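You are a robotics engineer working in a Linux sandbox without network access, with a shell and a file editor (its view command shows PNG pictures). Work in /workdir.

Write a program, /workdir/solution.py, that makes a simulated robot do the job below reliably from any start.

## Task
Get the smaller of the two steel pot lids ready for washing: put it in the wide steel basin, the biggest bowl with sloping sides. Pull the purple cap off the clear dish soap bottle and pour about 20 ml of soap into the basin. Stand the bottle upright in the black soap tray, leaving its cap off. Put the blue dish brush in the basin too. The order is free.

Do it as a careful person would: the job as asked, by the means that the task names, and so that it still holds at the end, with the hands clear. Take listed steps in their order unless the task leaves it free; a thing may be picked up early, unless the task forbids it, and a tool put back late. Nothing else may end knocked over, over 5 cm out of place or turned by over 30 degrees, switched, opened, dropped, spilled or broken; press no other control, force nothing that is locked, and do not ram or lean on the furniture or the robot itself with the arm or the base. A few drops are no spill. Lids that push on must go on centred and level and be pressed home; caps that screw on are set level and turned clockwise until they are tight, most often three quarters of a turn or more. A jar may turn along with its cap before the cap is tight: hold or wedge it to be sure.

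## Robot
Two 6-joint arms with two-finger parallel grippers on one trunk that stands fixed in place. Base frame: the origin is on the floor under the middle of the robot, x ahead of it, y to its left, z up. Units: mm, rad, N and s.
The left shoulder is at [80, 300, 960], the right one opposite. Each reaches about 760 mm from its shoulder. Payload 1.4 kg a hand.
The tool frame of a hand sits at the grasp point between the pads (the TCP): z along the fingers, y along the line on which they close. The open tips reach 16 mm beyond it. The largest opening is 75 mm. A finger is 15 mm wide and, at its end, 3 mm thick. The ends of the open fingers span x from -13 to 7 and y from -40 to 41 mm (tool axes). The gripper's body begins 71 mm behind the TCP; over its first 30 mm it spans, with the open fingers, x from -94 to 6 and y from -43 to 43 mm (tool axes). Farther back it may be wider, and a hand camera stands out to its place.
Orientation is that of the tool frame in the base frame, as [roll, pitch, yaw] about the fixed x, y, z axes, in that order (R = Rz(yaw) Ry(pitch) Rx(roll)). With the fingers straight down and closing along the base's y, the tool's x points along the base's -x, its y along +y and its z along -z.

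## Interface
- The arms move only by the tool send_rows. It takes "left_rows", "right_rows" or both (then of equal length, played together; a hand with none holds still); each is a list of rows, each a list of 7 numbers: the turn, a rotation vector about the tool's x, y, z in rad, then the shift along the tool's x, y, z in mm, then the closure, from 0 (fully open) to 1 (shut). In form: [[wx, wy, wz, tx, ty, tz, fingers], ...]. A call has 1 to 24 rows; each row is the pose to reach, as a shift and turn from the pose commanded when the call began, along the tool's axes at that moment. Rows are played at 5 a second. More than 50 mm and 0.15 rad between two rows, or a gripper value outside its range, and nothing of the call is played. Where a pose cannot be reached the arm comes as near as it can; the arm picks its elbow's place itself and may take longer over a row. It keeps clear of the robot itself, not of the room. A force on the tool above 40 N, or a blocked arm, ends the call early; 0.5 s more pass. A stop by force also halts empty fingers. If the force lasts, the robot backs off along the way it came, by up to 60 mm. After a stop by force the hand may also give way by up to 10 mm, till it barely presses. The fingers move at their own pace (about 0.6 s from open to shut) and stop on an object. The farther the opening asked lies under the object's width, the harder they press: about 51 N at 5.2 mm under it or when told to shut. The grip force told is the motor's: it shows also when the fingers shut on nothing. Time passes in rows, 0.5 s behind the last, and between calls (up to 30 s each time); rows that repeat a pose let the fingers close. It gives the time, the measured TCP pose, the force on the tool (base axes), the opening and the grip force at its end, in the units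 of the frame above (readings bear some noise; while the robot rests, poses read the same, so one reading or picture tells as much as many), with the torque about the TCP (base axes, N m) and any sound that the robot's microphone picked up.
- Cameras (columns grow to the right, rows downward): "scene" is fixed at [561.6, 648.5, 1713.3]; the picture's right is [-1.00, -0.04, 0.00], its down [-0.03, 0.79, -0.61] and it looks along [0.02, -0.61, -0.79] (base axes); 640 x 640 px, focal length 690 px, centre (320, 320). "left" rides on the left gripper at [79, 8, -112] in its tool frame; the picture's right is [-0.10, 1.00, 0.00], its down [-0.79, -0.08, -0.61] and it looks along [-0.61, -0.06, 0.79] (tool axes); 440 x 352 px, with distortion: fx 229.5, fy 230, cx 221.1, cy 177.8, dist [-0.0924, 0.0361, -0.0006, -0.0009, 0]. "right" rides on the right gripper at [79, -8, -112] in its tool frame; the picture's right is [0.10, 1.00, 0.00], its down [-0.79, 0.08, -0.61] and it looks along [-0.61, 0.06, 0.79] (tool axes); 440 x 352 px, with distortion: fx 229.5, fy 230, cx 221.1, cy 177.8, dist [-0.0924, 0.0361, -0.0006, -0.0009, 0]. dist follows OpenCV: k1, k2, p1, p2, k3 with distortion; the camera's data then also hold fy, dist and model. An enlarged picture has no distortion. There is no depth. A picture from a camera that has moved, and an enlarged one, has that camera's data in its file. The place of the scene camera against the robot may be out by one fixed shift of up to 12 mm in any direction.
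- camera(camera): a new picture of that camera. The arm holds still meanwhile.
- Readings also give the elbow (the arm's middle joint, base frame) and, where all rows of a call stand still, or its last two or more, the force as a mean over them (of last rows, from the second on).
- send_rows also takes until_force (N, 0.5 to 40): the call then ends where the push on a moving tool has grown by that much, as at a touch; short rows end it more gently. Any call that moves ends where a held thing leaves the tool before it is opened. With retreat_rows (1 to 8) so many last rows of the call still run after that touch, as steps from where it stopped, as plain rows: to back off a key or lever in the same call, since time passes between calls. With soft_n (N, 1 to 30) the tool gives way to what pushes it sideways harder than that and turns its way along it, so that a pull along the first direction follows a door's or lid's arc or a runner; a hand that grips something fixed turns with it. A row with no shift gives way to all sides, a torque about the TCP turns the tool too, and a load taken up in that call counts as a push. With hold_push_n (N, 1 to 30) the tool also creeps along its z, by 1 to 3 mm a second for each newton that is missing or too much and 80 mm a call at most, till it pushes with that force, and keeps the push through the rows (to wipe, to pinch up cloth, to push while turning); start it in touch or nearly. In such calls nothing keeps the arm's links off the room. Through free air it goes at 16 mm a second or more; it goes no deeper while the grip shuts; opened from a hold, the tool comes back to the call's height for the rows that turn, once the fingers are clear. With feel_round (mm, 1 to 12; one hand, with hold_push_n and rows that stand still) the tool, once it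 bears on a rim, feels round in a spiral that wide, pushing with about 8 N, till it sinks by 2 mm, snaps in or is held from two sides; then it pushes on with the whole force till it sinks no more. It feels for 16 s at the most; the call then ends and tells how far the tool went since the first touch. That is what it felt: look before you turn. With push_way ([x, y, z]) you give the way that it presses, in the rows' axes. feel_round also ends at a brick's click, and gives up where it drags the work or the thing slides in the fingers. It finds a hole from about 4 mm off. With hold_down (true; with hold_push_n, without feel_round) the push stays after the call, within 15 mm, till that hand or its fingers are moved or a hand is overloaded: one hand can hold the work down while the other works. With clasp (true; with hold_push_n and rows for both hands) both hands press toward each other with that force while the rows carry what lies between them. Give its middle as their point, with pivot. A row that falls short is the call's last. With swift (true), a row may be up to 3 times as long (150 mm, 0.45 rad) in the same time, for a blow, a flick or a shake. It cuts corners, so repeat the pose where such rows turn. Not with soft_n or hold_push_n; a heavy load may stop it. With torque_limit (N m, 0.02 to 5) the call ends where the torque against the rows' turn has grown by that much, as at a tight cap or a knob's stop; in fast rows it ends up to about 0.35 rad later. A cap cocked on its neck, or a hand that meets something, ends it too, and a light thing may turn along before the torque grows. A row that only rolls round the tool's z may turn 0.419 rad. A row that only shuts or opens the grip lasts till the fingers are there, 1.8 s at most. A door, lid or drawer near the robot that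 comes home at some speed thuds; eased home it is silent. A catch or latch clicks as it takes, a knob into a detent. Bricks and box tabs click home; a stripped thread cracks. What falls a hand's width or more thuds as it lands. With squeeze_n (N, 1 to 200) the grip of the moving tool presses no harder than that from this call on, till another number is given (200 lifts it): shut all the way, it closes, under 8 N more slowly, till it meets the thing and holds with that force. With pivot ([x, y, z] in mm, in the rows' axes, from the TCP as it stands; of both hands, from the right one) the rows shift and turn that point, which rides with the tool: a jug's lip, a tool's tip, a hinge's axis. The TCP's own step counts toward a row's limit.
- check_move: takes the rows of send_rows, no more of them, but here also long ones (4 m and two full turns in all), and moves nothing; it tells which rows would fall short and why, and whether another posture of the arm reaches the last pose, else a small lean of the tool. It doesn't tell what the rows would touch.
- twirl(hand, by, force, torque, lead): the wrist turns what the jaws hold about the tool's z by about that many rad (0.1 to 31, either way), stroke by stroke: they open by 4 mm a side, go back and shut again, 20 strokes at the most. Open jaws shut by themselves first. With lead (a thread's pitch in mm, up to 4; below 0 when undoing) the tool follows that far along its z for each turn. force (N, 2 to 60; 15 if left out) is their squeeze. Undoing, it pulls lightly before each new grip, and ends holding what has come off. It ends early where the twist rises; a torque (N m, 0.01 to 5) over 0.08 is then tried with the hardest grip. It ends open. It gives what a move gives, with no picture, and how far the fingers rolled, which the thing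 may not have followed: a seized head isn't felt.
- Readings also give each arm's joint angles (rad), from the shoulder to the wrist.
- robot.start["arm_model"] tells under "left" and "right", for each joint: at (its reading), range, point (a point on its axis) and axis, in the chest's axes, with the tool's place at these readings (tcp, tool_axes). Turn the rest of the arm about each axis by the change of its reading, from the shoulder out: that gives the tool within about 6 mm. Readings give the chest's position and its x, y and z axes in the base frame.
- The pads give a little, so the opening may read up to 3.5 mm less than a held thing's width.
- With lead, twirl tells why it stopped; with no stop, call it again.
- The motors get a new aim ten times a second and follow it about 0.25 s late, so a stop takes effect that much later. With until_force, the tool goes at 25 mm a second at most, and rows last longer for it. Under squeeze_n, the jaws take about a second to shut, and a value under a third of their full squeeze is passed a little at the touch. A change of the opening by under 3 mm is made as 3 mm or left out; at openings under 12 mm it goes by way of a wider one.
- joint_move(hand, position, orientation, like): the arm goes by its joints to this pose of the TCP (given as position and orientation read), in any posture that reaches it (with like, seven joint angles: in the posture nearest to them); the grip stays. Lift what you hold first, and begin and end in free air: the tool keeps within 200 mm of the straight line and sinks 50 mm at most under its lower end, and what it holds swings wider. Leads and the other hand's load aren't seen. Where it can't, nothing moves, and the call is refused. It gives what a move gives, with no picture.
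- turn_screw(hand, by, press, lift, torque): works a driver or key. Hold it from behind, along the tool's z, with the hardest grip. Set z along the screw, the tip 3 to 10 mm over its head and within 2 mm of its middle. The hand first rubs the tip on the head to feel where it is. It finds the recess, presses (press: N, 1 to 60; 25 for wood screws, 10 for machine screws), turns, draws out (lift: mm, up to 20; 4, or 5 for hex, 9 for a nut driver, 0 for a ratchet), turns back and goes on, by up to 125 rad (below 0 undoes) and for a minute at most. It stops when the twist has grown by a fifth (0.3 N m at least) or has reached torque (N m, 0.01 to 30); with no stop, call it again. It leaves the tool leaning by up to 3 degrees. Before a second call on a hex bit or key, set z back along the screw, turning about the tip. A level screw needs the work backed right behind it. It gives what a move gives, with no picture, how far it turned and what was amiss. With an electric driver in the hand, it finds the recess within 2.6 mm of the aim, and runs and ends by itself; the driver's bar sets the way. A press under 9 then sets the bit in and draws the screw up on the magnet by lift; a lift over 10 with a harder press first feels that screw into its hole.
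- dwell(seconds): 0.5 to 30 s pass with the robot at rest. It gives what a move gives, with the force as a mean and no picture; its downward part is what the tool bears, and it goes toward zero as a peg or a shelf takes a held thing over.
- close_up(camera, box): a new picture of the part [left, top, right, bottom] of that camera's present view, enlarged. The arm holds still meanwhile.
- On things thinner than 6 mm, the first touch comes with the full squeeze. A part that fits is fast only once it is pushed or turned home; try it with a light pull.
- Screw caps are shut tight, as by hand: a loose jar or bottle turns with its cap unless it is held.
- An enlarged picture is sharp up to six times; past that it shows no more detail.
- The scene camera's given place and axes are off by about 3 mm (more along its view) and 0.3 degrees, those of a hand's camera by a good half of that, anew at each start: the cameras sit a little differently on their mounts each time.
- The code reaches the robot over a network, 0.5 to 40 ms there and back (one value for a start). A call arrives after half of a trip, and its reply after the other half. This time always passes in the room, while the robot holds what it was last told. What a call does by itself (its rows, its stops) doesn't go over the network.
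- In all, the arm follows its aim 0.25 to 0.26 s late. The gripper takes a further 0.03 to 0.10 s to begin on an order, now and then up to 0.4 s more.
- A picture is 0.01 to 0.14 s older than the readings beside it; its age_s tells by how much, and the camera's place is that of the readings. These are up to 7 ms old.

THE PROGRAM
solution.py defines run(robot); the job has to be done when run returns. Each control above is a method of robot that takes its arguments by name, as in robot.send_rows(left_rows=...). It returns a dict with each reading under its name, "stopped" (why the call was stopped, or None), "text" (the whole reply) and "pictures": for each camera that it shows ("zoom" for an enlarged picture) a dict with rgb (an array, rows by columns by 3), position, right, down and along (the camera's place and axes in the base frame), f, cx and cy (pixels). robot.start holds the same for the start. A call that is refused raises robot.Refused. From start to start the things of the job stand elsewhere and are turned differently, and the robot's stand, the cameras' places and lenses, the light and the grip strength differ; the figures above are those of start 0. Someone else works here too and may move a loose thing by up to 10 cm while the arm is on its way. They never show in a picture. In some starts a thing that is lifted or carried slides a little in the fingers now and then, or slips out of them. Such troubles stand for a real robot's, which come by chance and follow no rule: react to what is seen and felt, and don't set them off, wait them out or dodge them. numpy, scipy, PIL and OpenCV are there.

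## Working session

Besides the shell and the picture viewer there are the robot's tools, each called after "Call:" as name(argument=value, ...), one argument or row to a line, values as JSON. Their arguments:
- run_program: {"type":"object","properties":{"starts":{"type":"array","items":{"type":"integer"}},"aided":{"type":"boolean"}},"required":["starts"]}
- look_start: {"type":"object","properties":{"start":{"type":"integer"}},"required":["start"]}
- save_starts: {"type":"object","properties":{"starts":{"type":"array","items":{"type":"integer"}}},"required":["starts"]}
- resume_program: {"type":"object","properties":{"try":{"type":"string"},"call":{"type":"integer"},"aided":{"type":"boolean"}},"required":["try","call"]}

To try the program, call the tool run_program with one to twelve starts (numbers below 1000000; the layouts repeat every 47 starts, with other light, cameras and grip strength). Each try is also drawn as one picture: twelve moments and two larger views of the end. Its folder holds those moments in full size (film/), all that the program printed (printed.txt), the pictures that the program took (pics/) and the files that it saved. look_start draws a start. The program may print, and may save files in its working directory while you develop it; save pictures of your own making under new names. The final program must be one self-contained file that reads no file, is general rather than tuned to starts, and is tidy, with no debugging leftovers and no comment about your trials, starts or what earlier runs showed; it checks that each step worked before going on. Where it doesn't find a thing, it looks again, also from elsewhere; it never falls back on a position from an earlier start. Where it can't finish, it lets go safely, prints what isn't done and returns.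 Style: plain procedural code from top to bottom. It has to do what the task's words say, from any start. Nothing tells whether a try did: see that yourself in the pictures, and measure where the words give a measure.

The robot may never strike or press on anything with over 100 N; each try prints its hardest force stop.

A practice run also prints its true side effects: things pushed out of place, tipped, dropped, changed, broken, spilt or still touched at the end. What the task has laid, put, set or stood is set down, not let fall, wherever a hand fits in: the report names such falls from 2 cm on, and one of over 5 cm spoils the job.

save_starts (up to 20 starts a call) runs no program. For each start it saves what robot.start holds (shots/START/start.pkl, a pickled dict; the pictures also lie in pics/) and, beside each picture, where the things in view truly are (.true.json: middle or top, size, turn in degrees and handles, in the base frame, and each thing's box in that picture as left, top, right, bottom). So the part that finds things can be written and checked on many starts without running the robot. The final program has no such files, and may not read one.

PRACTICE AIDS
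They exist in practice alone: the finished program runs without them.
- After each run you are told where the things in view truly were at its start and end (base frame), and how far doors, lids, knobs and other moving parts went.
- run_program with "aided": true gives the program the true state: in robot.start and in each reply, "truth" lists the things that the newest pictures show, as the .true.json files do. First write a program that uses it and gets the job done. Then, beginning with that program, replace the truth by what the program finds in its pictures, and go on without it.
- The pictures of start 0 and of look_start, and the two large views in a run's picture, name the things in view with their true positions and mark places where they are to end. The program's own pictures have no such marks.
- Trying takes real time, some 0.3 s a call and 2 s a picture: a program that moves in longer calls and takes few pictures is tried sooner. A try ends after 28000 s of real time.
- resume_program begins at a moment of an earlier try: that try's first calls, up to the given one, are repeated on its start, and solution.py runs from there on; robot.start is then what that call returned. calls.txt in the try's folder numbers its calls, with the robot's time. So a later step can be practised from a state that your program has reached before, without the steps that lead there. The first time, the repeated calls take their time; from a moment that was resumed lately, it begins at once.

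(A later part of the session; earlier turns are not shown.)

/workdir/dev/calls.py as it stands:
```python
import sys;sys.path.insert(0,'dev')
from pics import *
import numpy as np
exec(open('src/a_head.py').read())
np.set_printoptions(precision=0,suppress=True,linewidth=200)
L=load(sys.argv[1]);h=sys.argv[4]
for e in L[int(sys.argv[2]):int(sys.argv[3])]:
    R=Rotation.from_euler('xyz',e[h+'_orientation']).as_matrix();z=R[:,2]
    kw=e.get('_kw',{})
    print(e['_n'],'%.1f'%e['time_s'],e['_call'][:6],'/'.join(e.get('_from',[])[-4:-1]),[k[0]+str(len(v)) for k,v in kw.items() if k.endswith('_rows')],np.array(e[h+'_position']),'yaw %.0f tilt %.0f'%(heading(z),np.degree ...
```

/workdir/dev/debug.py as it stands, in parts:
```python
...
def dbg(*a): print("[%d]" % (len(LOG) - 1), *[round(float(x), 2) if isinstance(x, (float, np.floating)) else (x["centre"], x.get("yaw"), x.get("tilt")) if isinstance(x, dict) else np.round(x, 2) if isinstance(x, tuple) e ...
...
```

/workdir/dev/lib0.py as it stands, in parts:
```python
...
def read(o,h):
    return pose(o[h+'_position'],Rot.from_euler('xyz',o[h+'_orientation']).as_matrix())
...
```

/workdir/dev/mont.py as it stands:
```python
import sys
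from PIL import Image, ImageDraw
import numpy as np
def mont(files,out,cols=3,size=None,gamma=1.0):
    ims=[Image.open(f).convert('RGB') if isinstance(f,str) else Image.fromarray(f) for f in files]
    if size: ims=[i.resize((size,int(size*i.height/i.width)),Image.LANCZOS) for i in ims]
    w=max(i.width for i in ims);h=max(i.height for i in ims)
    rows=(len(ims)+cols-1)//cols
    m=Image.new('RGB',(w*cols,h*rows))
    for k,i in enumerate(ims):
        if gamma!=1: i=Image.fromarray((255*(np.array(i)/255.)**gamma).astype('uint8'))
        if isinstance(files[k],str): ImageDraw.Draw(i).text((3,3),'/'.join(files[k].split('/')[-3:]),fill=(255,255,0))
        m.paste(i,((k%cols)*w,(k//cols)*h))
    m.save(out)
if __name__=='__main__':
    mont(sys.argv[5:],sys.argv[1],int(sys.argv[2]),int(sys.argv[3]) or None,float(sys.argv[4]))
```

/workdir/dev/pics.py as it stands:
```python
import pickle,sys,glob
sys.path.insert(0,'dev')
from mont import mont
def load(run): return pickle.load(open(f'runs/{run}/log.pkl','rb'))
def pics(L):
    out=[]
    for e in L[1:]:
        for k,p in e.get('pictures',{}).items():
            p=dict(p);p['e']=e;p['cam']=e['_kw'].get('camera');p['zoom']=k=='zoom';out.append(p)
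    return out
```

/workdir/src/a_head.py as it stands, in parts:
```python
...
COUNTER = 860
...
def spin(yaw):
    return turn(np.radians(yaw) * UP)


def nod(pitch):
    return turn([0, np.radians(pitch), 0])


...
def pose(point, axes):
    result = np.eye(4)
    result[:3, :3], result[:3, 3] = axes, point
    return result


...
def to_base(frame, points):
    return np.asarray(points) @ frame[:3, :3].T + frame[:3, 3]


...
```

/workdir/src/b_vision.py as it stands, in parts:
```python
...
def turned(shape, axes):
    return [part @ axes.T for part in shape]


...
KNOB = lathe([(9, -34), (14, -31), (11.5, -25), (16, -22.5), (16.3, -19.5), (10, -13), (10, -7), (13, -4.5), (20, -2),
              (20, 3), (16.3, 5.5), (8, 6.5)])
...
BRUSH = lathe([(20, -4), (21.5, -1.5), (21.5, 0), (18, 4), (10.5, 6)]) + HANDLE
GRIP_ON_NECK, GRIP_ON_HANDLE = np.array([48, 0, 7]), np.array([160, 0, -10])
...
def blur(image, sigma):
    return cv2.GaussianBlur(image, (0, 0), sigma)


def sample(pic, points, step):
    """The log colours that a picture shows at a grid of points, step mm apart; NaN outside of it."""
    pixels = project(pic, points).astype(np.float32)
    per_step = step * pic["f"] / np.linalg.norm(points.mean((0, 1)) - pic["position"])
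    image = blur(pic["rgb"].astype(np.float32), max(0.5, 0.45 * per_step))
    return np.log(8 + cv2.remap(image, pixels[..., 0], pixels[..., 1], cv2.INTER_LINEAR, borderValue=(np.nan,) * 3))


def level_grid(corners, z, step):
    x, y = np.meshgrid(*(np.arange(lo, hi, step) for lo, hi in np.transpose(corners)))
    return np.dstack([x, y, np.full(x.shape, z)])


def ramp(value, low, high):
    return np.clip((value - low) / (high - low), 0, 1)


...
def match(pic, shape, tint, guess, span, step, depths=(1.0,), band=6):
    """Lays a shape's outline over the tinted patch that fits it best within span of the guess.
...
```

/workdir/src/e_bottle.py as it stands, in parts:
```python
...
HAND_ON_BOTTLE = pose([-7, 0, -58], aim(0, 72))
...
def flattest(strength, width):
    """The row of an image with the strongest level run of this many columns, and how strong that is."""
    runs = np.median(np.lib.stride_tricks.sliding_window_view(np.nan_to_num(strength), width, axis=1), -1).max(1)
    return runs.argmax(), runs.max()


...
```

View /workdir/view/a.png

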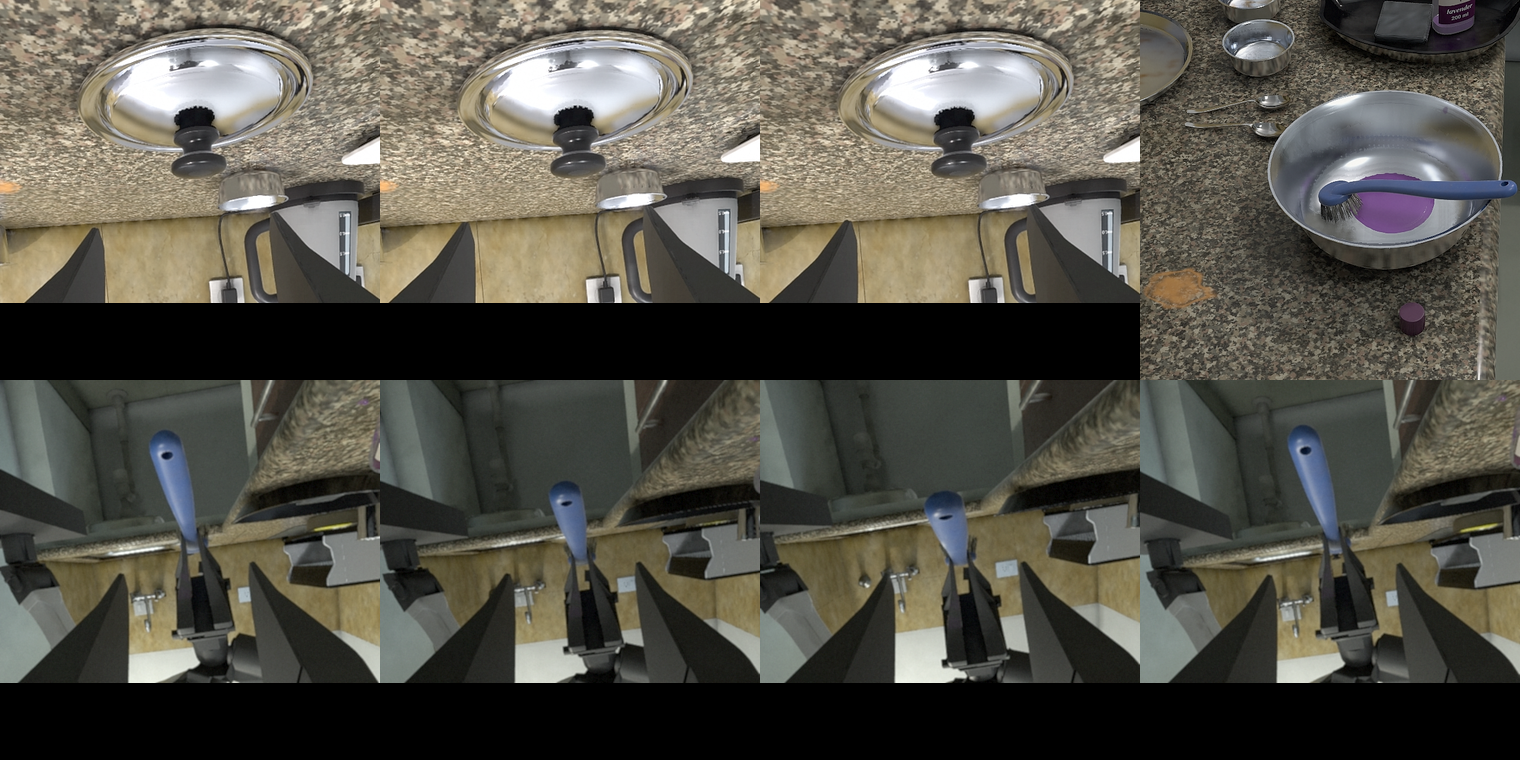

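```bash
cd /workdir && cat > dev/moved.py <<'E'
import sys,glob;sys.path.insert(0,'dev')
from pics import *
import numpy as np
exec(open('src/a_head.py').read())
np.set_printoptions(precision=0,suppress=True,linewidth=200)
name=sys.argv[2] if len(sys.argv)>2 else 'steel basin'
for d in sorted(glob.glob(f'runs/{sys.argv[1]}*')):
    L=load(d[5:]);print(d);last=None
    for e in L:
        for t in e.get('truth',[]):
            if t['name']==name:
                c=np.array(t['centre'])
                if last is not None and np.abs(c-last).max()>=3:
                    R=Rotation.from_euler('xyz',e['left_orientation']).as_matrix()
                    print(' ',e['_n'],'/'.join(e['_from'][-4:-1]),c-last,'tilt',t.get('tilt'),'L-basin',np.array(e['left_position'])-[*last[:2],0],'tilt %.0f'%np.degrees(np.arccos(-R[2,2])),'w',e['left_gripper_width'])
                if last is None or np.abs(c-last).max()>=3: last=c
E
python3 dev/moved.py 030
```

```text
runs/030_start2
runs/030_start58
  153 lower/shift/move [ 3. -3.  0.] tilt 0 L-basin [ -6.   5. 905.] tilt 49 w 39.8
  205 set_down/withdraw/move [-2.  3.  0.] tilt 0 L-basin [-122.   72.  986.] tilt 36 w 50.2
runs/030_start6
  245 lower/shift/move [ 2. -4.  0.] tilt 0 L-basin [ -7.  -6. 907.] tilt 45 w 39.2
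  247 lower/shift/move [ 2. -5.  0.] tilt 0 L-basin [ -6.  -4. 900.] tilt 45 w 39.2
  248 lower/shift/move [ 1. -3.  0.] tilt 0 L-basin [ -6.   1. 897.] tilt 46 w 39.1
  250 lower/shift/move [ 3. -2.  0.] tilt 0 L-basin [ -3.   3. 895.] tilt 48 w 39.2
  253 set_down/withdraw/move [-12.   7.   0.] tilt 0 L-basin [-63.  22. 901.] tilt 43 w 65.2
runs/030_start60
  225 set_down/withdraw/move [-26.   3.   0.] tilt 0 L-basin [-63.  22. 924.] tilt 66 w 66.2
  278 set_down/withdraw/move [-6.  5.  0.] tilt 0 L-basin [-125.   75.  984.] tilt 40 w 50.3
runs/030_start71
  374 set_down/reach/move [8. 0. 0.] tilt 0 L-basin [-90.  42. 975.] tilt 40 w 23.8
  377 lower/shift/move [3. 0. 0.] tilt 0 L-basin [-102.   44.  954.] tilt 38 w 23.8
  381 lay_in_basin/set_down/open_to [-3. -3.  0.] tilt 0 L-basin [-102.   41.  950.] tilt 40 w 49.8
  382 set_down/withdraw/move [-19.  15.   0.] tilt 0 L-basin [-146.   52.  973.] tilt 35 w 49.8
runs/030_start77
  284 set_down/withdraw/move [-15.  14.   0.] tilt 0 L-basin [-131.   68.  984.] tilt 35 w 50.1
runs/030_start8
  210 set_down/withdraw/move [-11.   9.   0.] tilt 0 L-basin [-135.   60.  990.] tilt 35 w 50.0
runs/030_start9
  207 set_down/withdraw/move [-3.  0.  0.] tilt 0 L-basin [-119.   60.  981.] tilt 35 w 50.2
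```

```bash
cd /workdir && cat > dev/sights.py <<'E'
import sys,glob,re,pickle;sys.path.insert(0,'dev')
from pics import *
import numpy as np
out=[]
for d in sorted(glob.glob('runs/02[0-9]*')+glob.glob('runs/0[3-9]*')):
    try: L=load(d[5:]); txt=open(d+'/dbg.txt').read()
    except Exception: continue
    for m in re.finditer(r'\[(\d+)\] sight (\w+) \[(.*?)\] \[(.*?)\] (.*) ([-\d.]+)\n',txt):
        n=int(m[1]);place=np.array(m[3].split(),float);dl=np.array(m[4].split(),float)
        e=L[n]
        if 'zoom' not in e.get('pictures',{}): continue
        tr={t['name']:t for t in e.get('truth',[])}
        out.append(dict(run=d[5:],n=n,name=m[2],place=place,at=place-dl,fit=float(m[6]),pic=e['pictures']['zoom'],hand=e['_kw']['camera'],e={k:v for k,v in e.items() if k not in('pictures',)}))
pickle.dump(out,open('/tmp/sights.pkl','wb'))
import collections
print(collections.Counter(o['name'] for o in out))
for nm in ('lid','cap','brush','handle'):
    print(nm,[(o['run'],o['n'],o['fit']) for o in sorted(out,key=lambda o:o['fit']) if o['name']==nm][:14])
E
python3 dev/sights.py
```

```text
Counter({'lid': 239, 'cap': 57, 'handle': 50, 'brush': 48})
lid [('029_start13', 142, 0.33), ('030_start8', 151, 0.34), ('030_start8', 127, 0.36), ('030_start8', 119, 0.37), ('028_start13', 9, 0.39), ('028_start37', 14, 0.39), ('028_start25', 98, 0.41), ('030_start8', 143, 0.43), ('030_start8', 135, 0.44), ('028_start25', 95, 0.48), ('022_start13', 58, 0.49), ('023_start13', 81, 0.49), ('026_start13', 14, 0.49), ('028_start25', 48, 0.49)]
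cap [('030_start9', 33, 0.58), ('030_start2', 16, 0.6), ('030_start71', 43, 0.61), ('030_start71', 17, 0.62), ('030_start71', 59, 0.62), ('030_start71', 15, 0.63), ('030_start2', 18, 0.65), ('030_start9', 30, 0.66), ('030_start71', 40, 0.67), ('030_start58', 13, 0.69), ('030_start60', 18, 0.69), ('030_start8', 19, 0.69), ('030_start9', 13, 0.69), ('030_start58', 16, 0.7)]
brush [('030_start71', 306, 0.53), ('030_start8', 163, 0.58), ('030_start8', 170, 0.6), ('029_start13', 263, 0.61), ('030_start2', 170, 0.61), ('030_start77', 241, 0.62), ('030_start8', 175, 0.62), ('030_start8', 167, 0.64), ('030_start2', 166, 0.65), ('030_start60', 241, 0.65), ('030_start8', 165, 0.65), ('029_start13', 259, 0.66), ('030_start60', 244, 0.66), ('030_start2', 164, 0.67)]
handle [('029_start13', 343, 0.28), ('030_start71', 330, 0.42), ('030_start71', 344, 0.45), ('029_start13', 280, 0.49), ('029_start13', 275, 0.5), ('029_start13', 322, 0.5), ('030_start9', 180, 0.5), ('030_start71', 358, 0.51), ('030_start71', 326, 0.52), ('030_start71', 340, 0.52), ('029_start13', 355, 0.53), ('030_start71', 361, 0.53), ('029_start13', 338, 0.54), ('030_start71', 328, 0.54)]
```

```bash
cd /workdir && cat > /tmp/ev.py <<'E'
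import pickle,glob,sys
for f in 'ab': exec(open(glob.glob(f'src/{f}_*.py')[0]).read())
np.set_printoptions(precision=2,suppress=True,linewidth=200)
S=pickle.load(open('/tmp/sights.pkl','rb'))
def rel(lo,hi,w=0):
    def t(c):
        v=c.mean(-1)+w*(c[...,0]-c[...,2])
        return 1-ramp(v-np.nanmedian(v),lo,hi)
    return t
def ab(lo,hi,w=0): return lambda c:1-ramp(c.mean(-1)+w*(c[...,0]-c[...,2]),lo,hi)
T={'dark':dark,'ab3.5-4.8':ab(3.5,4.8),'rel-1.2,-.2':rel(-1.2,-.2),'rel-1,0':rel(-1,0),'rel-1.3,-.3,w1.5':rel(-1.3,-.3,1.5),'rel-1.3,-.2,w1':rel(-1.3,-.2,1),'rel-.9,-.3':rel(-.9,-.3)}
lids=[o for o in S if o['name']=='lid']
lids=[o for o in lids if o['run']>='029']+[o for o in lids if o['run']<'029'][::5]
neg=[o for o in S if o['name']=='brush'][::3]
def go(o,tint):
    pic=o['pic'];at=o['at'];d=np.linalg.norm(at-pic['position']);span=np.clip((d-137)/2+18,18,78);far=np.linspace(-1,1,9)
    r,f0=match(pic,KNOB,tint,at,span,25/20,1+np.clip(1.2*span/d,.08,.3)*far,band=4)
    return match(pic,KNOB,tint,r,5,25/45,1+.1*far,band=5)
for k,t in T.items():
    R=[go(o,t) for o in lids];f=np.array([r[1] for r in R]);good=np.array([o['fit']>.55 for o in lids])
    dd=np.array([np.linalg.norm(r[0]-o['place']) for r,o in zip(R,lids)])
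    N=np.array([go(o,t)[1] for o in neg])
    print(k,'fit pct',np.percentile(f,[0,5,10,25,50]),'dev',np.percentile(dd[good],[50,90,100]),'neg',np.percentile(N,[50,90,100]),'s8',f[[o['run']=='030_start8' for o in lids]],flush=True)
E
time python3 /tmp/ev.py
```

```text
dark fit pct [0.34 0.43 0.53 0.56 0.61] dev [0.12 0.37 0.63] neg [0.21 0.28 0.32] s8 [0.37 0.36 0.44 0.43 0.34]
ab3.5-4.8 fit pct [0.37 0.54 0.56 0.57 0.63] dev [ 4.88  7.75 27.5 ] neg [0.22 0.29 0.35] s8 [0.58 0.57 0.59 0.58 0.58]
rel-1.2,-.2 fit pct [0.35 0.53 0.54 0.56 0.6 ] dev [ 1.08  3.23 32.36] neg [0.23 0.26 0.28] s8 [0.54 0.55 0.56 0.55 0.55]
rel-1,0 fit pct [0.38 0.55 0.56 0.59 0.64] dev [ 2.22  5.61 27.97] neg [0.22 0.27 0.31] s8 [0.58 0.58 0.59 0.58 0.59]
rel-1.3,-.3,w1.5 fit pct [0.34 0.51 0.52 0.55 0.61] dev [ 2.93  6.69 27.41] neg [0.39 0.44 0.46] s8 [0.57 0.57 0.57 0.57 0.59]
rel-1.3,-.2,w1 fit pct [0.35 0.52 0.53 0.57 0.62] dev [ 1.8   4.32 30.67] neg [0.27 0.34 0.36] s8 [0.57 0.57 0.57 0.57 0.59]
rel-.9,-.3 fit pct [0.34 0.54 0.56 0.58 0.62] dev [ 1.31  3.03 30.54] neg [0.22 0.26 0.27] s8 [0.58 0.58 0.57 0.57 0.59]
real	2m23.245s
user	2m19.754s
sys	0m3.652s
```

```bash
cd /workdir && cat > /tmp/ev.py <<'E'
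import pickle,glob,sys
for f in 'ab': exec(open(glob.glob(f'src/{f}_*.py')[0]).read())
np.set_printoptions(precision=2,suppress=True,linewidth=200)
S=pickle.load(open('/tmp/sights.pkl','rb'))
def bl(lo,hi):
    def t(colour):
        r, g, b = np.moveaxis(colour, -1, 0)
        return ramp(np.minimum(b - g, 0.6 * (b - r) - np.maximum(r - g, 0)), lo,hi)
    return t
T={'bluish':bluish,'.04,.18':bl(.04,.18),'.07,.23':bl(.07,.23),'0,.25':bl(0,.25),'blue':blue}
name=sys.argv[1]
O=[o for o in S if o['name']==name and o['run']>='030']
def go(o,tint):
    pic=o['pic'];at=o['place']
    if name=='handle':
        sh=[p-GRIP_ON_HANDLE for p in BRUSH];turns=[spin(90+y)@nod(p) for y in range(-12,13,3) for p in range(-4,21,4)];size=45;far=np.zeros(1)
    else:
        sh=BRUSH;turns=[spin(y) for y in range(-9,10,3)];size=35;far=np.linspace(-1,1,5)
    r,f0,ax=max(((*match(pic,turned(sh,a),tint,at,15,size/20,1+.06*far,band=4),a) for a in turns),key=lambda x:x[1])
    return (*match(pic,turned(sh,ax),tint,r,5,size/45,1+.06*far,band=5),ax)
for k,t in T.items():
    R=[go(o,t) for o in O];f=np.array([r[1] for r in R])
    dd=np.array([r[0]-o['place'] for r,o in zip(R,O)])
    print(name,k,'fit pct',np.percentile(f,[0,10,25,50,90]),'dev',dd.mean(0),dd.std(0),'s71',f[[o['run']=='030_start71' for o in O]],flush=True)
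    if name=='handle' and k=='blue': print([(o['run'][9:],int(np.degrees(-np.arcsin(r[2][2,0])))) for o,r in zip(O,R)])
E
(python3 /tmp/ev.py handle > /tmp/h.txt &  python3 /tmp/ev.py brush; wait; cat /tmp/h.txt)
```

```text
brush bluish fit pct [0.56 0.61 0.67 0.74 0.84] dev [-0.2   0.04  0.08] [3.09 0.89 2.09] s71 [0.84 0.82 0.85 0.72]
brush .04,.18 fit pct [0.55 0.6  0.65 0.74 0.83] dev [ 1.5   0.12 -0.87] [3.74 0.97 2.58] s71 [0.83 0.8  0.81 0.72]
brush .07,.23 fit pct [0.54 0.59 0.64 0.7  0.81] dev [ 3.97  0.23 -2.29] [3.36 1.   2.41] s71 [0.8  0.78 0.78 0.7 ]
brush 0,.25 fit pct [0.54 0.61 0.65 0.74 0.82] dev [ 2.3   0.15 -1.33] [3.74 0.92 2.61] s71 [0.82 0.81 0.82 0.72]
brush blue fit pct [0.53 0.56 0.63 0.69 0.77] dev [ 6.93  0.34 -3.89] [4.85 0.99 3.53] s71 [0.76 0.76 0.73 0.68]
handle bluish fit pct [0.5  0.57 0.64 0.72 0.85] dev [-0.19 -0.07 -0.21] [0.97 0.63 2.24] s71 [0.66 0.59 0.63 0.64 0.58 0.53 0.69 0.57 0.51 0.5 ]
handle .04,.18 fit pct [0.41 0.55 0.62 0.7  0.84] dev [-0.1  -0.08 -0.18] [1.03 0.62 2.24] s71 [0.63 0.57 0.59 0.6  0.56 0.51 0.66 0.55 0.48 0.41]
handle .07,.23 fit pct [0.39 0.52 0.6  0.67 0.82] dev [-0.06 -0.07 -0.36] [1.11 0.62 2.7 ] s71 [0.58 0.67 0.54 0.55 0.52 0.49 0.62 0.52 0.45 0.39]
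handle 0,.25 fit pct [0.48 0.54 0.64 0.69 0.84] dev [-0.2  -0.07 -0.34] [0.9  0.62 2.67] s71 [0.62 0.69 0.58 0.59 0.55 0.51 0.65 0.54 0.48 0.5 ]
handle blue fit pct [0.24 0.47 0.52 0.58 0.72] dev [-0.42 -0.1  -1.36] [1.44 0.66 3.62] s71 [0.48 0.58 0.46 0.47 0.56 0.44 0.53 0.55 0.48 0.24]
[('2', 4), ('2', 4), ('2', 4), ('58', 0), ('58', 0), ('58', 0), ('6', 0), ('6', 0), ('6', 0), ('60', -4), ('60', 0), ('60', -3), ('71', 4), ('71', -4), ('71', 0), ('71', 4), ('71', -4), ('71', 4), ('71', 0), ('71', -4), ('71', -4), ('71', -4), ('77', 0), ('77', 0), ('77', 0), ('8', 4), ('8', 4), ('8', -4), ('9', 0), ('9', -4), ('9', -4), ('9', -4)]
```

```bash
cd /workdir && cat > /tmp/v.py <<'E'
import sys;sys.path.insert(0,'dev')
from pics import *
import numpy as np
for run,rng in (('030_start71',(310,316,318,319,320,321,323,326,330,361,364,366)),('030_start9',(170,172,173,174,177,180,186,190,192))):
  L=load(run)
  for n in rng:
    e=L[n]
    for t in e.get('truth',[]):
        if t['name']=='dish brush': print(n,e['_from'][-3],t['centre'],t['yaw'],t['tilt'],t['handles'],'R',np.round(e['right_position']),e['right_gripper_width'],'L',np.round(e['left_position']))
E
python3 /tmp/v.py; grep 'sight brush' runs/030_start71/dbg.txt
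```

```text
310 reach [670.0, -130.0, 880.0] -180.0 0 [[735.0, -129.0, 873.0]] R [ 597. -118.  925.] 62.2 L [350. 322. 980.]
316 home_in [670.0, -130.0, 880.0] -180.0 0 [[735.0, -129.0, 873.0]] R [ 621. -124.  900.] 62.2 L [350. 322. 979.]
318 take_brush [670.0, -123.0, 880.0] -177.0 0 [[735.0, -119.0, 873.0]] R [ 624. -125.  903.] 16.2 L [349. 322. 979.]
319 lift [656.0, -129.0, 915.0] -177.0 3 [[721.0, -124.0, 906.0]] R [ 610. -128.  941.] 16.2 L [349. 322. 979.]
320 lift [622.0, -128.0, 1019.0] -177.0 5 [[686.0, -123.0, 1007.0]] R [ 580. -125. 1048.] 16.0 L [349. 322. 979.]
321 pass_brush [531.0, -75.0, 995.0] -134.0 6 [[575.0, -28.0, 982.0]] R [ 501. -102. 1026.] 16.0 L [349. 322. 979.]
323 pass_brush [430.0, -30.0, 921.0] -87.0 9 [[426.0, 33.0, 905.0]] R [430. -59. 954.] 15.7 L [349. 322. 979.]
326 home_in [430.0, -30.0, 921.0] -87.0 9 [[426.0, 34.0, 905.0]] R [430. -58. 954.] 15.7 L [428. 152. 987.]
330 home_in [430.0, -29.0, 921.0] -87.0 9 [[426.0, 34.0, 905.0]] R [430. -58. 954.] 15.7 L [423. 126. 932.]
361 home_in [430.0, -29.0, 923.0] -87.0 9 [[426.0, 34.0, 907.0]] R [430. -58. 956.] 15.7 L [423.  93. 911.]
364 pass_brush [432.0, -29.0, 923.0] -88.0 9 [[429.0, 35.0, 907.0]] R [432. -57. 955.] 15.7 L [428.  64. 898.]
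366 withdraw [432.0, -29.0, 923.0] -88.0 9 [[429.0, 35.0, 907.0]] R [ 432. -104.  994.] 70.3 L [428.  64. 898.]
170 home_in [670.0, -130.0, 880.0] -180.0 0 [[735.0, -129.0, 873.0]] R [ 620. -128.  901.] 61.8 L [348. 320. 976.]
172 take_brush [670.0, -128.0, 880.0] -178.0 0 [[735.0, -124.0, 873.0]] R [ 622. -128.  902.] 16.2 L [348. 320. 975.]
173 lift [658.0, -132.0, 916.0] -178.0 2 [[723.0, -129.0, 907.0]] R [ 612. -132.  941.] 16.2 L [347. 320. 975.]
174 lift [626.0, -129.0, 1026.0] -178.0 1 [[691.0, -125.0, 1020.0]] R [ 578. -127. 1049.] 16.2 L [347. 320. 975.]
177 pass_brush [423.0, -16.0, 934.0] -86.0 4 [[418.0, 48.0, 927.0]] R [427. -58. 956.] 16.2 L [347. 320. 975.]
180 home_in [423.0, -16.0, 933.0] -86.0 4 [[418.0, 48.0, 926.0]] R [426. -58. 956.] 16.2 L [427. 152. 997.]
186 home_in [423.0, -16.0, 933.0] -86.0 4 [[417.0, 48.0, 926.0]] R [426. -58. 955.] 16.2 L [416.  90. 929.]
190 pass_brush [421.0, -16.0, 933.0] -86.0 5 [[415.0, 48.0, 925.0]] R [425. -58. 955.] 16.2 L [418.  64. 907.]
192 withdraw [420.0, -16.0, 932.0] -86.0 5 [[415.0, 48.0, 925.0]] R [ 430. -103.  997.] 69.6 L [417.  64. 906.]
[306] sight brush [ 577.  -117.5  901.6] [-7.4 19.  16.6] [ 0. -6.] 0.53
[308] sight brush [ 578.2 -120.6  897.5] [ 1.2 -3.1 -4.2] [0. 6.] 0.89
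[311] sight brush [ 578.2 -127.2  897.3] [ 0.  -6.6 -0.2] [0. 3.] 0.69
[316] sight brush [ 577.  -128.3  896.8] [-1.3 -1.1 -0.4] [ 0. -3.] 0.77
```

```bash
cd /workdir && cat > /tmp/ev.py <<'E'
import pickle,glob,sys,time
for f in 'ab': exec(open(glob.glob(f'src/{f}_*.py')[0]).read())
np.set_printoptions(precision=0,suppress=True,linewidth=200)
S=pickle.load(open('/tmp/sights.pkl','rb'))
O=[o for o in S if o['name']=='handle' and (o['run']>='030' or o['n'] in(273,294))][int(sys.argv[1])::2]
sh=[p-GRIP_ON_HANDLE for p in BRUSH]
for o in O:
    t=[t for t in o['e']['truth'] if t['name']=='dish brush'][0];tr=np.array(t['handles'][0])+[0,-5,2]
    pic=o['pic'];at=o['at'];far=np.linspace(-1,1,5);size=45;t0=time.time()
    turns=[(y,p) for y in range(-12,13,4) for p in range(-8,17,4)]
    d=np.linalg.norm(at-pic['position'])
    r,f0,(y,p)=max(((*match(pic,turned(sh,spin(90+y)@nod(p)),bluish,at,45,size/20,1+30/d*far,band=4),(y,p)) for y,p in turns),key=lambda x:x[1])
    r2,f=match(pic,turned(sh,spin(90+y)@nod(p)),bluish,r,5,size/45,1+.05*far,band=5)
    print(o['run'][9:],o['n'],'d %.0f'%d,'old',o['place']-tr,'%.2f'%o['fit'],'new',r2-tr,'%.2f'%f,y,p,'true',t['yaw']+90,t['tilt'],'%.1fs'%(time.time()-t0))
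E
(python3 /tmp/ev.py 0 > /tmp/h.txt &  python3 /tmp/ev.py 1 > /tmp/h2.txt; wait; cat /tmp/h.txt /tmp/h2.txt | sort -n -k1,1 -k2,2)
```

```text
2 180 d 241 old [-1. 11.  4.] 0.70 new [ 1. -6. -2.] 0.53 -12 8 true -8.0 4 2.3s
2 182 d 201 old [ 1. 11.  4.] 0.73 new [ -3. -11.  -1.] 0.80 -8 8 true -8.0 4 2.5s
2 185 d 164 old [ 1. 11.  2.] 0.71 new [ -3. -13.   1.] 0.76 -8 8 true -8.0 4 1.7s
6 277 d 240 old [ 1. 20. -6.] 0.65 new [ 0. 15. -6.] 0.72 -8 4 true -4.0 5 1.8s
6 279 d 201 old [ 5. 19. -4.] 0.68 new [ 7. 25. -2.] 0.72 -8 0 true -4.0 5 2.1s
6 281 d 163 old [ 8. 18. -6.] 0.71 new [  3. -10. -10.] 0.64 -8 4 true -4.0 5 2.0s
8 185 d 237 old [ 1.  7. -2.] 0.65 new [-5.  9.  9.] 0.48 -12 8 true -6.0 3 2.3s
8 187 d 201 old [-0.  8.  1.] 0.74 new [ -7. -24.  -1.] 0.73 -4 8 true -6.0 3 1.7s
8 189 d 165 old [-0.  8.  1.] 0.74 new [ -7. -23.   1.] 0.70 -4 8 true -6.0 3 1.6s
9 180 d 240 old [-2. 16. -0.] 0.50 new [ -9.  23. -11.] 0.56 8 4 true 4.0 4 2.4s
9 182 d 199 old [ -2.  18. -20.] 0.64 new [ -2.  14. -20.] 0.64 4 4 true 4.0 4 2.0s
9 184 d 200 old [ -0.  18. -18.] 0.71 new [  1.  -1. -16.] 0.89 4 0 true 4.0 4 1.8s
9 186 d 168 old [ -0.  17. -15.] 0.72 new [  0.  -3. -16.] 0.86 4 0 true 4.0 4 2.4s
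13 273 d 240 old [ -1. -81.   6.] 0.57 new [ 1.  7. -8.] 0.60 -4 8 true -2.0 2 1.9s
13 294 d 242 old [ -1. -80.   8.] 0.57 new [  2. -20.  -7.] 0.60 -4 8 true -2.0 2 1.5s
58 180 d 240 old [-2.  6. -3.] 0.84 new [-3. 12. -1.] 0.69 -8 0 true -4.0 1 2.1s
58 182 d 201 old [ 0.  5. -3.] 0.88 new [-0.  6. -3.] 0.68 -8 0 true -4.0 1 1.9s
58 185 d 165 old [ 2.  5. -4.] 0.82 new [ 2. -2. -5.] 0.86 -4 0 true -4.0 1 1.9s
60 254 d 242 old [-1. 11.  0.] 0.79 new [-3.  8. -7.] 0.59 4 8 true 1.0 2 1.7s
60 256 d 199 old [-0. 11. -4.] 0.76 new [-0. -5. -5.] 0.84 0 4 true 1.0 2 1.2s
60 259 d 165 old [ 1. 11. -5.] 0.60 new [ -0. -11.  -7.] 0.72 0 4 true 1.0 2 1.5s
71 326 d 238 old [-2. 29. -0.] 0.52 new [-2.  2. -6.] 0.55 8 16 true 3.0 9 2.0s
71 328 d 237 old [ 0. 29. -2.] 0.54 new [ 1. 10. -6.] 0.79 4 8 true 3.0 9 1.6s
71 330 d 203 old [ 1. 29. -6.] 0.42 new [  1. -12. -10.] 0.63 4 12 true 3.0 9 1.2s
71 340 d 241 old [-1. 30.  7.] 0.52 new [ -4. -10. -13.] 0.65 4 12 true 2.0 9 2.0s
71 342 d 235 old [-0. 30. -4.] 0.54 new [  1. -13. -12.] 0.62 4 12 true 2.0 9 1.6s
71 344 d 202 old [ 3. 30. -6.] 0.45 new [ 2.  2. -7.] 0.86 4 8 true 2.0 9 1.3s
71 354 d 241 old [-2. 33. -3.] 0.54 new [ -3. -10. -12.] 0.63 4 12 true 3.0 9 2.2s
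71 356 d 235 old [-0. 33. -4.] 0.57 new [ 1.  9. -6.] 0.81 4 8 true 3.0 9 1.7s
71 358 d 201 old [ 1. 33. -6.] 0.51 new [ 1.  4. -8.] 0.84 4 8 true 3.0 9 1.5s
71 361 d 168 old [ 4. 33. -7.] 0.53 new [ 3. -2. -7.] 0.84 4 8 true 3.0 9 1.3s
77 257 d 240 old [-0.  6.  3.] 0.74 new [-0. 14.  6.] 0.88 0 0 true -2.0 1 2.5s
77 259 d 202 old [-0.  6.  3.] 0.88 new [-0.  8.  3.] 0.88 0 0 true -2.0 1 2.2s
77 261 d 164 old [-1.  6.  5.] 0.85 new [-1.  0.  5.] 0.89 0 0 true -2.0 1 1.8s
```

```bash
cd /workdir && cat > dev/levels.py <<'E'
import sys,glob,re;sys.path.insert(0,'dev')
from pics import *
for f in 'abe': exec(open(glob.glob(f'src/{f}_*.py')[0]).read())
def view(p,depth,top,bottom,hw):
    e=p['e'];T=pose(e['right_position'],Rotation.from_euler('xyz',e['right_orientation']).as_matrix())@np.linalg.inv(HAND_ON_BOTTLE)
    y,z=np.meshgrid(np.arange(-hw,hw,.5),np.arange(top,bottom,-.25))
    return z[:,0],sample(p,to_base(T,np.dstack([np.full(y.shape,depth),y,z])),.25)
for d in sorted(glob.glob('runs/029*')+glob.glob('runs/03*')):
    try: L=load(d[5:])
    except Exception: continue
    P=[p for p in pics(L) if 'soap_left' in p['e']['_from']]
    tip=[(int(m[1]),m[2],m[3]) for m in re.finditer(r'\[(\d+)\] tipped \S+ (\S+) .*, (\d+)\)',open(d+'/dbg.txt').read())]
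    print(d)
    for c,l in list(zip(P[::2],P[1::2]))[:8]:
        z,col=view(c,-13,0,-36,16);sh=cv2.blur(col.mean(-1),(1,4));r,s=flattest(np.minimum(sh[:-24],sh[24:])-sh[12:-12],24);cz=z[r+12]
        dep=20 if l['e']['right_gripper_width']>52 else 30
        z,col=view(l,dep,-122,-165,26);t=cv2.blur((col[...,0]+col[...,2])/2-col[...,1],(1,4));r,s=flattest(t[8:]-t[:-8],36);lz=z[r+4]
        z,col=view(l,-5,-98,-125,26);t=cv2.blur(col.mean(-1),(1,4));r,s2=flattest(t[:-8]-t[8:],6);bz=z[r+4]
        print('  ',l['e']['_n'],[t[1:] for t in tip if t[0]<l['e']['_n']][-1:],'collar',cz,'level',lz,round(s,2),'label',bz,round(s2,2))
E
python3 dev/levels.py
```

```text
runs/029_start13
   67 [] collar -14.25 level -139.5 0.19 label -108.75 0.9
   81 [('98.4', '98')] collar -14.5 level -141.75 0.19 label -109.0 0.89
   96 [('102.14', '102')] collar -14.5 level -147.5 0.17 label -109.0 0.89
   108 [('103.17', '103')] collar -14.5 level -151.75 0.19 label -109.25 0.9
runs/030_start2
   64 [] collar -7.75 level -138.75 0.16 label -104.0 0.9
   81 [('98.25', '97')] collar -7.5 level -140.25 0.17 label -103.5 0.91
   92 [('102.58', '101')] collar -8.0 level -146.25 0.17 label -103.5 0.9
   106 [('103.5', '101')] collar -5.5 level -149.0 0.16 label -104.75 0.98
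runs/030_start58
   65 [] collar -15.25 level -137.75 0.26 label -116.5 0.26
   79 [('98.26', '100')] collar -15.5 level -140.25 0.27 label -116.0 0.27
   90 [('102.15', '103')] collar -15.5 level -146.25 0.18 label -116.75 0.27
   102 [('103.28', '105')] collar -15.75 level -149.75 0.19 label -116.25 0.28
runs/030_start6
   72 [] collar -15.25 level -133.75 0.19 label -109.5 1.24
   86 [('89.35', '87')] collar -15.5 level -133.5 0.2 label -109.5 1.25
   97 [('93.46', '91')] collar -15.25 level -133.75 0.21 label -110.0 1.26
   114 [('96.74', '94')] collar -15.75 level -133.75 0.19 label -109.75 1.24
   128 [('100.54', '98')] collar -15.5 level -135.5 0.2 label -109.75 1.26
   142 [('104.51', '102')] collar -15.75 level -140.75 0.18 label -110.0 1.25
   153 [('108.66', '106')] collar -15.25 level -146.5 0.15 label -109.25 1.24
runs/030_start60
   71 [] collar -14.5 level -137.5 0.21 label -109.25 0.91
   85 [('98.21', '97')] collar -14.75 level -139.25 0.22 label -109.0 0.93
   96 [('102.27', '101')] collar -14.5 level -145.25 0.19 label -109.0 0.93
   110 [('103.36', '102')] collar -14.25 level -148.25 0.23 label -108.75 0.92
runs/030_start71
   90 [] collar -12.5 level -131.0 0.23 label -109.25 1.26
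   104 [('90.17', '90')] collar -8.25 level -131.0 0.2 label -110.75 1.22
   118 [('92.13', '91')] collar -9.25 level -130.5 0.21 label -111.0 1.23
   129 [('94.92', '94')] collar -8.5 level -130.25 0.2 label -111.0 1.23
   140 [('96.82', '96')] collar -8.5 level -131.75 0.21 label -110.75 1.22
   155 [('98.78', '98')] collar -8.5 level -134.25 0.22 label -111.0 1.22
   166 [('100.48', '99')] collar -9.25 level -137.75 0.21 label -110.75 1.23
   177 [('103.28', '102')] collar -8.25 level -142.5 0.19 label -110.75 1.22
runs/030_start77
   65 [] collar -15.0 level -135.25 0.2 label -109.0 1.31
   76 [('88.86', '90')] collar -19.25 level -139.0 0.22 label -110.5 1.26
   90 [('92.7', '94')] collar -19.5 level -139.5 0.21 label -108.5 1.26
   104 [('96.48', '97')] collar -21.25 level -144.5 0.22 label -112.5 1.26
   117 [('100.25', '101')] collar -21.25 level -150.5 0.22 label -112.5 1.26
   131 [('104.1', '105')] collar -21.0 level -152.75 0.04 label -112.5 1.27
   145 [('107.46', '109')] collar -21.25 level -129.25 0.03 label -112.5 1.28
   157 [('111.41', '113')] collar -21.5 level -127.25 0.03 label -112.75 1.28
runs/030_start8
   66 [] collar -13.25 level -139.0 0.18 label -105.75 0.89
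   81 [('98.19', '98')] collar -13.25 level -142.0 0.21 label -105.75 0.9
   95 [('102.01', '102')] collar -13.25 level -147.75 0.2 label -105.0 0.94
runs/030_start9
   70 [] collar -14.25 level -132.5 0.18 label -113.75 0.97
   81 [('98.78', '96')] collar -13.5 level -131.75 0.2 label -111.75 0.88
   93 [('102.44', '100')] collar -12.75 level -135.75 0.19 label -111.25 0.89
   104 [('105.04', '102')] collar -12.75 level -140.75 0.16 label -111.5 0.88
```

```bash
cd /workdir && grep -h -A1 '] lower' runs/030*/dbg.txt | grep -v '^--' | cut -d' ' -f2- | paste - - | sed 's/lower//; s/  */ /g' | sort -t$'\t' -k2 | cut -c1-150; python3 dev/calls.py 030_start71 71 82 left
```

```text
 26.3 [0. 6.1 7.2 7.5 1.1 0.3]	down bottle ([614.0, -292.0, 945.0], -149.0, 0)
 23.4 [0. 6.6 6.3 7.2 3.1 0.1]	down bottle ([621.0, -274.0, 947.0], -153.0, 8)
 26.1 [0. 7.8 6.9 5.9 0.7 0.4]	down bottle ([622.0, -280.0, 946.0], -149.0, 3)
 21.6 [ 0. 8.8 5.4 7.8 3.4 0.2 -0.2]	down bottle ([622.0, -348.0, 946.0], 129.0, 3)
 44.0 [0. 3.5 3.5 8.5 1.4 7.4 3.4 2.3 9.6 6.6 7.1 6.3 6.3 3.3 0.4 0.5]	down bottle ([628.0, -57.0, 943.0], -14.0, 2)
 77.6 [ 0. 4.4 1.7 -0.1]	down bottle ([642.0, -58.0, 943.0], -19.0, 2)
 40.2 [0. 5.2 6.3 6. 4.6 5.8 3.5 5.6 3.6 4.6 7.5 6.7 7.8 5.7 0.3 0.1]	down bottle ([647.0, -63.0, 943.0], -9.0, 4)
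 41.1 [ 0. 10.3 7.3 8.3 3.1 9.1 4.8 6. 6.1 1.9 4.4 4. 4.7 0.2 0. ]	down bottle ([649.0, -57.0, 944.0], -20.0, 7)
 24.5 [0. 6.5 7. 7.8 2. 0.4]	down bottle ([668.0, -335.0, 945.0], -151.0, 1)
 46.78 [0. 6.5 5.6 8. 1.9 1.7 0.6]	down brush ([626.0, 129.0, 945.0], -15.0, 16)
 49.85 [ 0. 3.6 10.7 3.5 1.5 1.1]	down brush ([658.0, 117.0, 943.0], -17.0, 16)
 59.42 [0. 6.3 2.4 0.4]	down brush ([658.0, 159.0, 947.0], -15.0, 21)
 43.09 [ 0. 8.4 8.1 6.6 0.3 3.3 -0.1]	down brush ([667.0, 138.0, 931.0], -18.0, 22)
 42.53 [ 0. 10.7 4. 3.8 2.4 3.1 2.9 0.8 0.6]	down brush ([674.0, 145.0, 935.0], -19.0, 20)
 44.12 [0. 7.7 6.7 6.5 0.9 0.6]	down brush ([682.0, 138.0, 942.0], -17.0, 16)
 48.54 [0. 5. 7.5 2.2 0.3]	down brush ([699.0, 99.0, 938.0], -18.0, 18)
 52.94 [ 0. 10.5 5.5 0.5 0.4]	down brush ([717.0, 204.0, 937.0], -12.0, 18)
 31.83 [ 0. -0.2 6.3 6.5 6.5 8.7 6.9 6.6 0.3 0.9]	down cap ([596.0, 590.0, 879.0], -177.0, 6)
 32.94 [0. 1.1 5.4 7.8 5.1 6.1 7.8 7.2 1.2 0.6]	down cap ([617.0, 553.0, 873.0], -83.0, 5)
 51.99 [ 0. 3. 6.5 7.4 6.1 1. -0.2]	down cap ([633.0, 564.0, 875.0], 177.0, 3)
 46.24 [0. 2.2 4.6 7.6 7.4 6.3 0.3 0.4]	down cap ([636.0, 279.0, 873.0], -25.0, 7)
 46.57 [0. 2.6 5.6 7.1 8.5 5.9 0.3 0.1]	down cap ([637.0, 574.0, 873.0], 1.0, 6)
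 32.21 [0. 0.8 4.2 8.5 6. 7.5 4.5 9.5 1.8 0.5]	down cap ([638.0, 586.0, 872.0], -1.0, 2)
 55.88 [0. 0. 7.8 8. 1.2 0.4]	down cap ([671.0, 645.0, 895.0], -177.0, 14)
 34.18 [0. 0. 9.3 8.8 5.2 5. 7.5 4.3 1. 0.2]	down cap ([683.0, 541.0, 874.0], -5.0, 7)
 21.73 [0. 1.7 7.2 3.8 6.5 2.3 3.1 1.6 2.6 4.1 3.1 1.4 0.6]	down lid ([653.0, 95.0, 895.0], -53.0, 4)
 30.1 [ 0. -1.1 7.2 4.9 6.6 3.4 1.3 1.8]	down lid ([673.0, 82.0, 895.0], -59.0, 4)
 29.78 [0. 4. 8.7 6. 3.9 2.2 1.9 1.9 1.1]	down lid ([685.0, 112.0, 895.0], -58.0, 3)
 30.27 [ 0. 13.9 2.2 5.2 3.1 2.3 1.4 0.3]	down lid ([689.0, 112.0, 895.0], 156.0, 3)
 28.99 [0. 3.5 4.2 9. 4.8 1.5 2.9 1. 1.2]	down lid ([691.0, 105.0, 900.0], 85.0, 3)
 32.77 [0. 4.1 4.6 9. 2.9 5.5 1.5 0.3]	down lid ([718.0, 180.0, 897.0], -22.0, 5)
 39.44 [ 0. -0.1 8.1 6. 3.1 1.6 1.5]	down lid ([734.0, 54.0, 908.0], -130.0, 7)
 44.66 [ 0. -7.3 10.8]	touch 52.6 [ 1.9 0.1 14.7] ([810.0, 334.0, 887.0], -105.0, 0)
 36.37 [0. 8.2 1.1 4.4 0.2 0.4]	touch 53.4 [4.6 0.8 6.4] ([814.0, 334.0, 887.0], -105.0, 0)
71 88.4 camera run/attempt/put_cap_down [] [345. 320. 972.] yaw -2 tilt 40 w 25.2 g 49.4 F [-0. -2. -0.] 
72 91.7 send_r attempt/put_cap_down/move ['l11'] [594. 595. 993.] yaw 28 tilt 59 w 25.2 g 49.0 F [-10.  -6.  -3.] 
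73 94.4 send_r set_down/reach/move ['l11'] [669. 641. 905.] yaw 28 tilt 59 w 25.2 g 48.6 F [-14.  -7.  -1.] 
74 95.5 send_r lower/shift/move ['l3'] [670. 641. 905.] yaw 28 tilt 60 w 25.2 g 49.2 F [0. 0. 2.] 
75 96.7 send_r lower/shift/move ['l3'] [670. 640. 897.] yaw 28 tilt 60 w 25.2 g 48.6 F [ 0. -1.  1.] 
76 97.8 send_r lower/shift/move ['l3'] [670. 640. 889.] yaw 28 tilt 60 w 25.2 g 49.2 F [-7. -4.  1.] 
77 98.9 send_r lower/shift/move ['l3'] [672. 641. 888.] yaw 28 tilt 60 w 25.2 g 49.0 F [1. 1. 2.] 
78 100.0 send_r lower/shift/move ['l3'] [674. 643. 888.] yaw 29 tilt 61 w 25.2 g 49.4 F [0. 1. 3.] 
79 100.0 camera attempt/put_cap_down/set_down [] [674. 643. 888.] yaw 29 tilt 61 w 25.2 g 49.4 F [0. 1. 3.] 
80 101.5 send_r put_cap_down/set_down/open_to ['l4'] [674. 642. 888.] yaw 28 tilt 62 w 51.2 g 0.1 F [-2. -1.  2.] 
81 103.1 send_r set_down/withdraw/move ['l5'] [618. 610. 893.] yaw 28 tilt 58 w 51.2 g 0.0 F [ 8.  4. -1.] 
```

```bash
cd /workdir && cat > /tmp/v.py <<'E'
import sys,glob;sys.path.insert(0,'dev')
from pics import *
for f in 'ab': exec(open(glob.glob(f'src/{f}_*.py')[0]).read())
ims=[];ms=[]
for run in ('030_start71','030_start60','030_start58','030_start6','030_start8'):
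    L=load(run)
    p=[p for p in pics(L) if 'put_cap_down' in p['e']['_from']][0]
    g=level_grid([[440,150],[860,760]],COUNTER,2)
    c=sample(p,g,2)
    ims.append(np.clip(np.nan_to_num(np.exp(c)-8)*1.5,0,255).astype(np.uint8))
    m=np.nan_to_num(c.mean(-1),nan=0)
    grain=blur(np.sqrt(np.abs(m-blur(m,1.5))),4)**2
    tone=blur(np.nan_to_num(c[...,0]-c[...,2]),4);lum=blur(m,4)
    ms.append(np.dstack([np.clip(grain/np.median(grain)*128,0,255),np.clip(128+(tone-np.median(tone))*400,0,255),np.clip(128+(lum-np.median(lum))*150,0,255)]).astype(np.uint8))
mont(ims+ms,'view/a.png',5,300)
E
python3 /tmp/v.py
```

```text
(no output)
```

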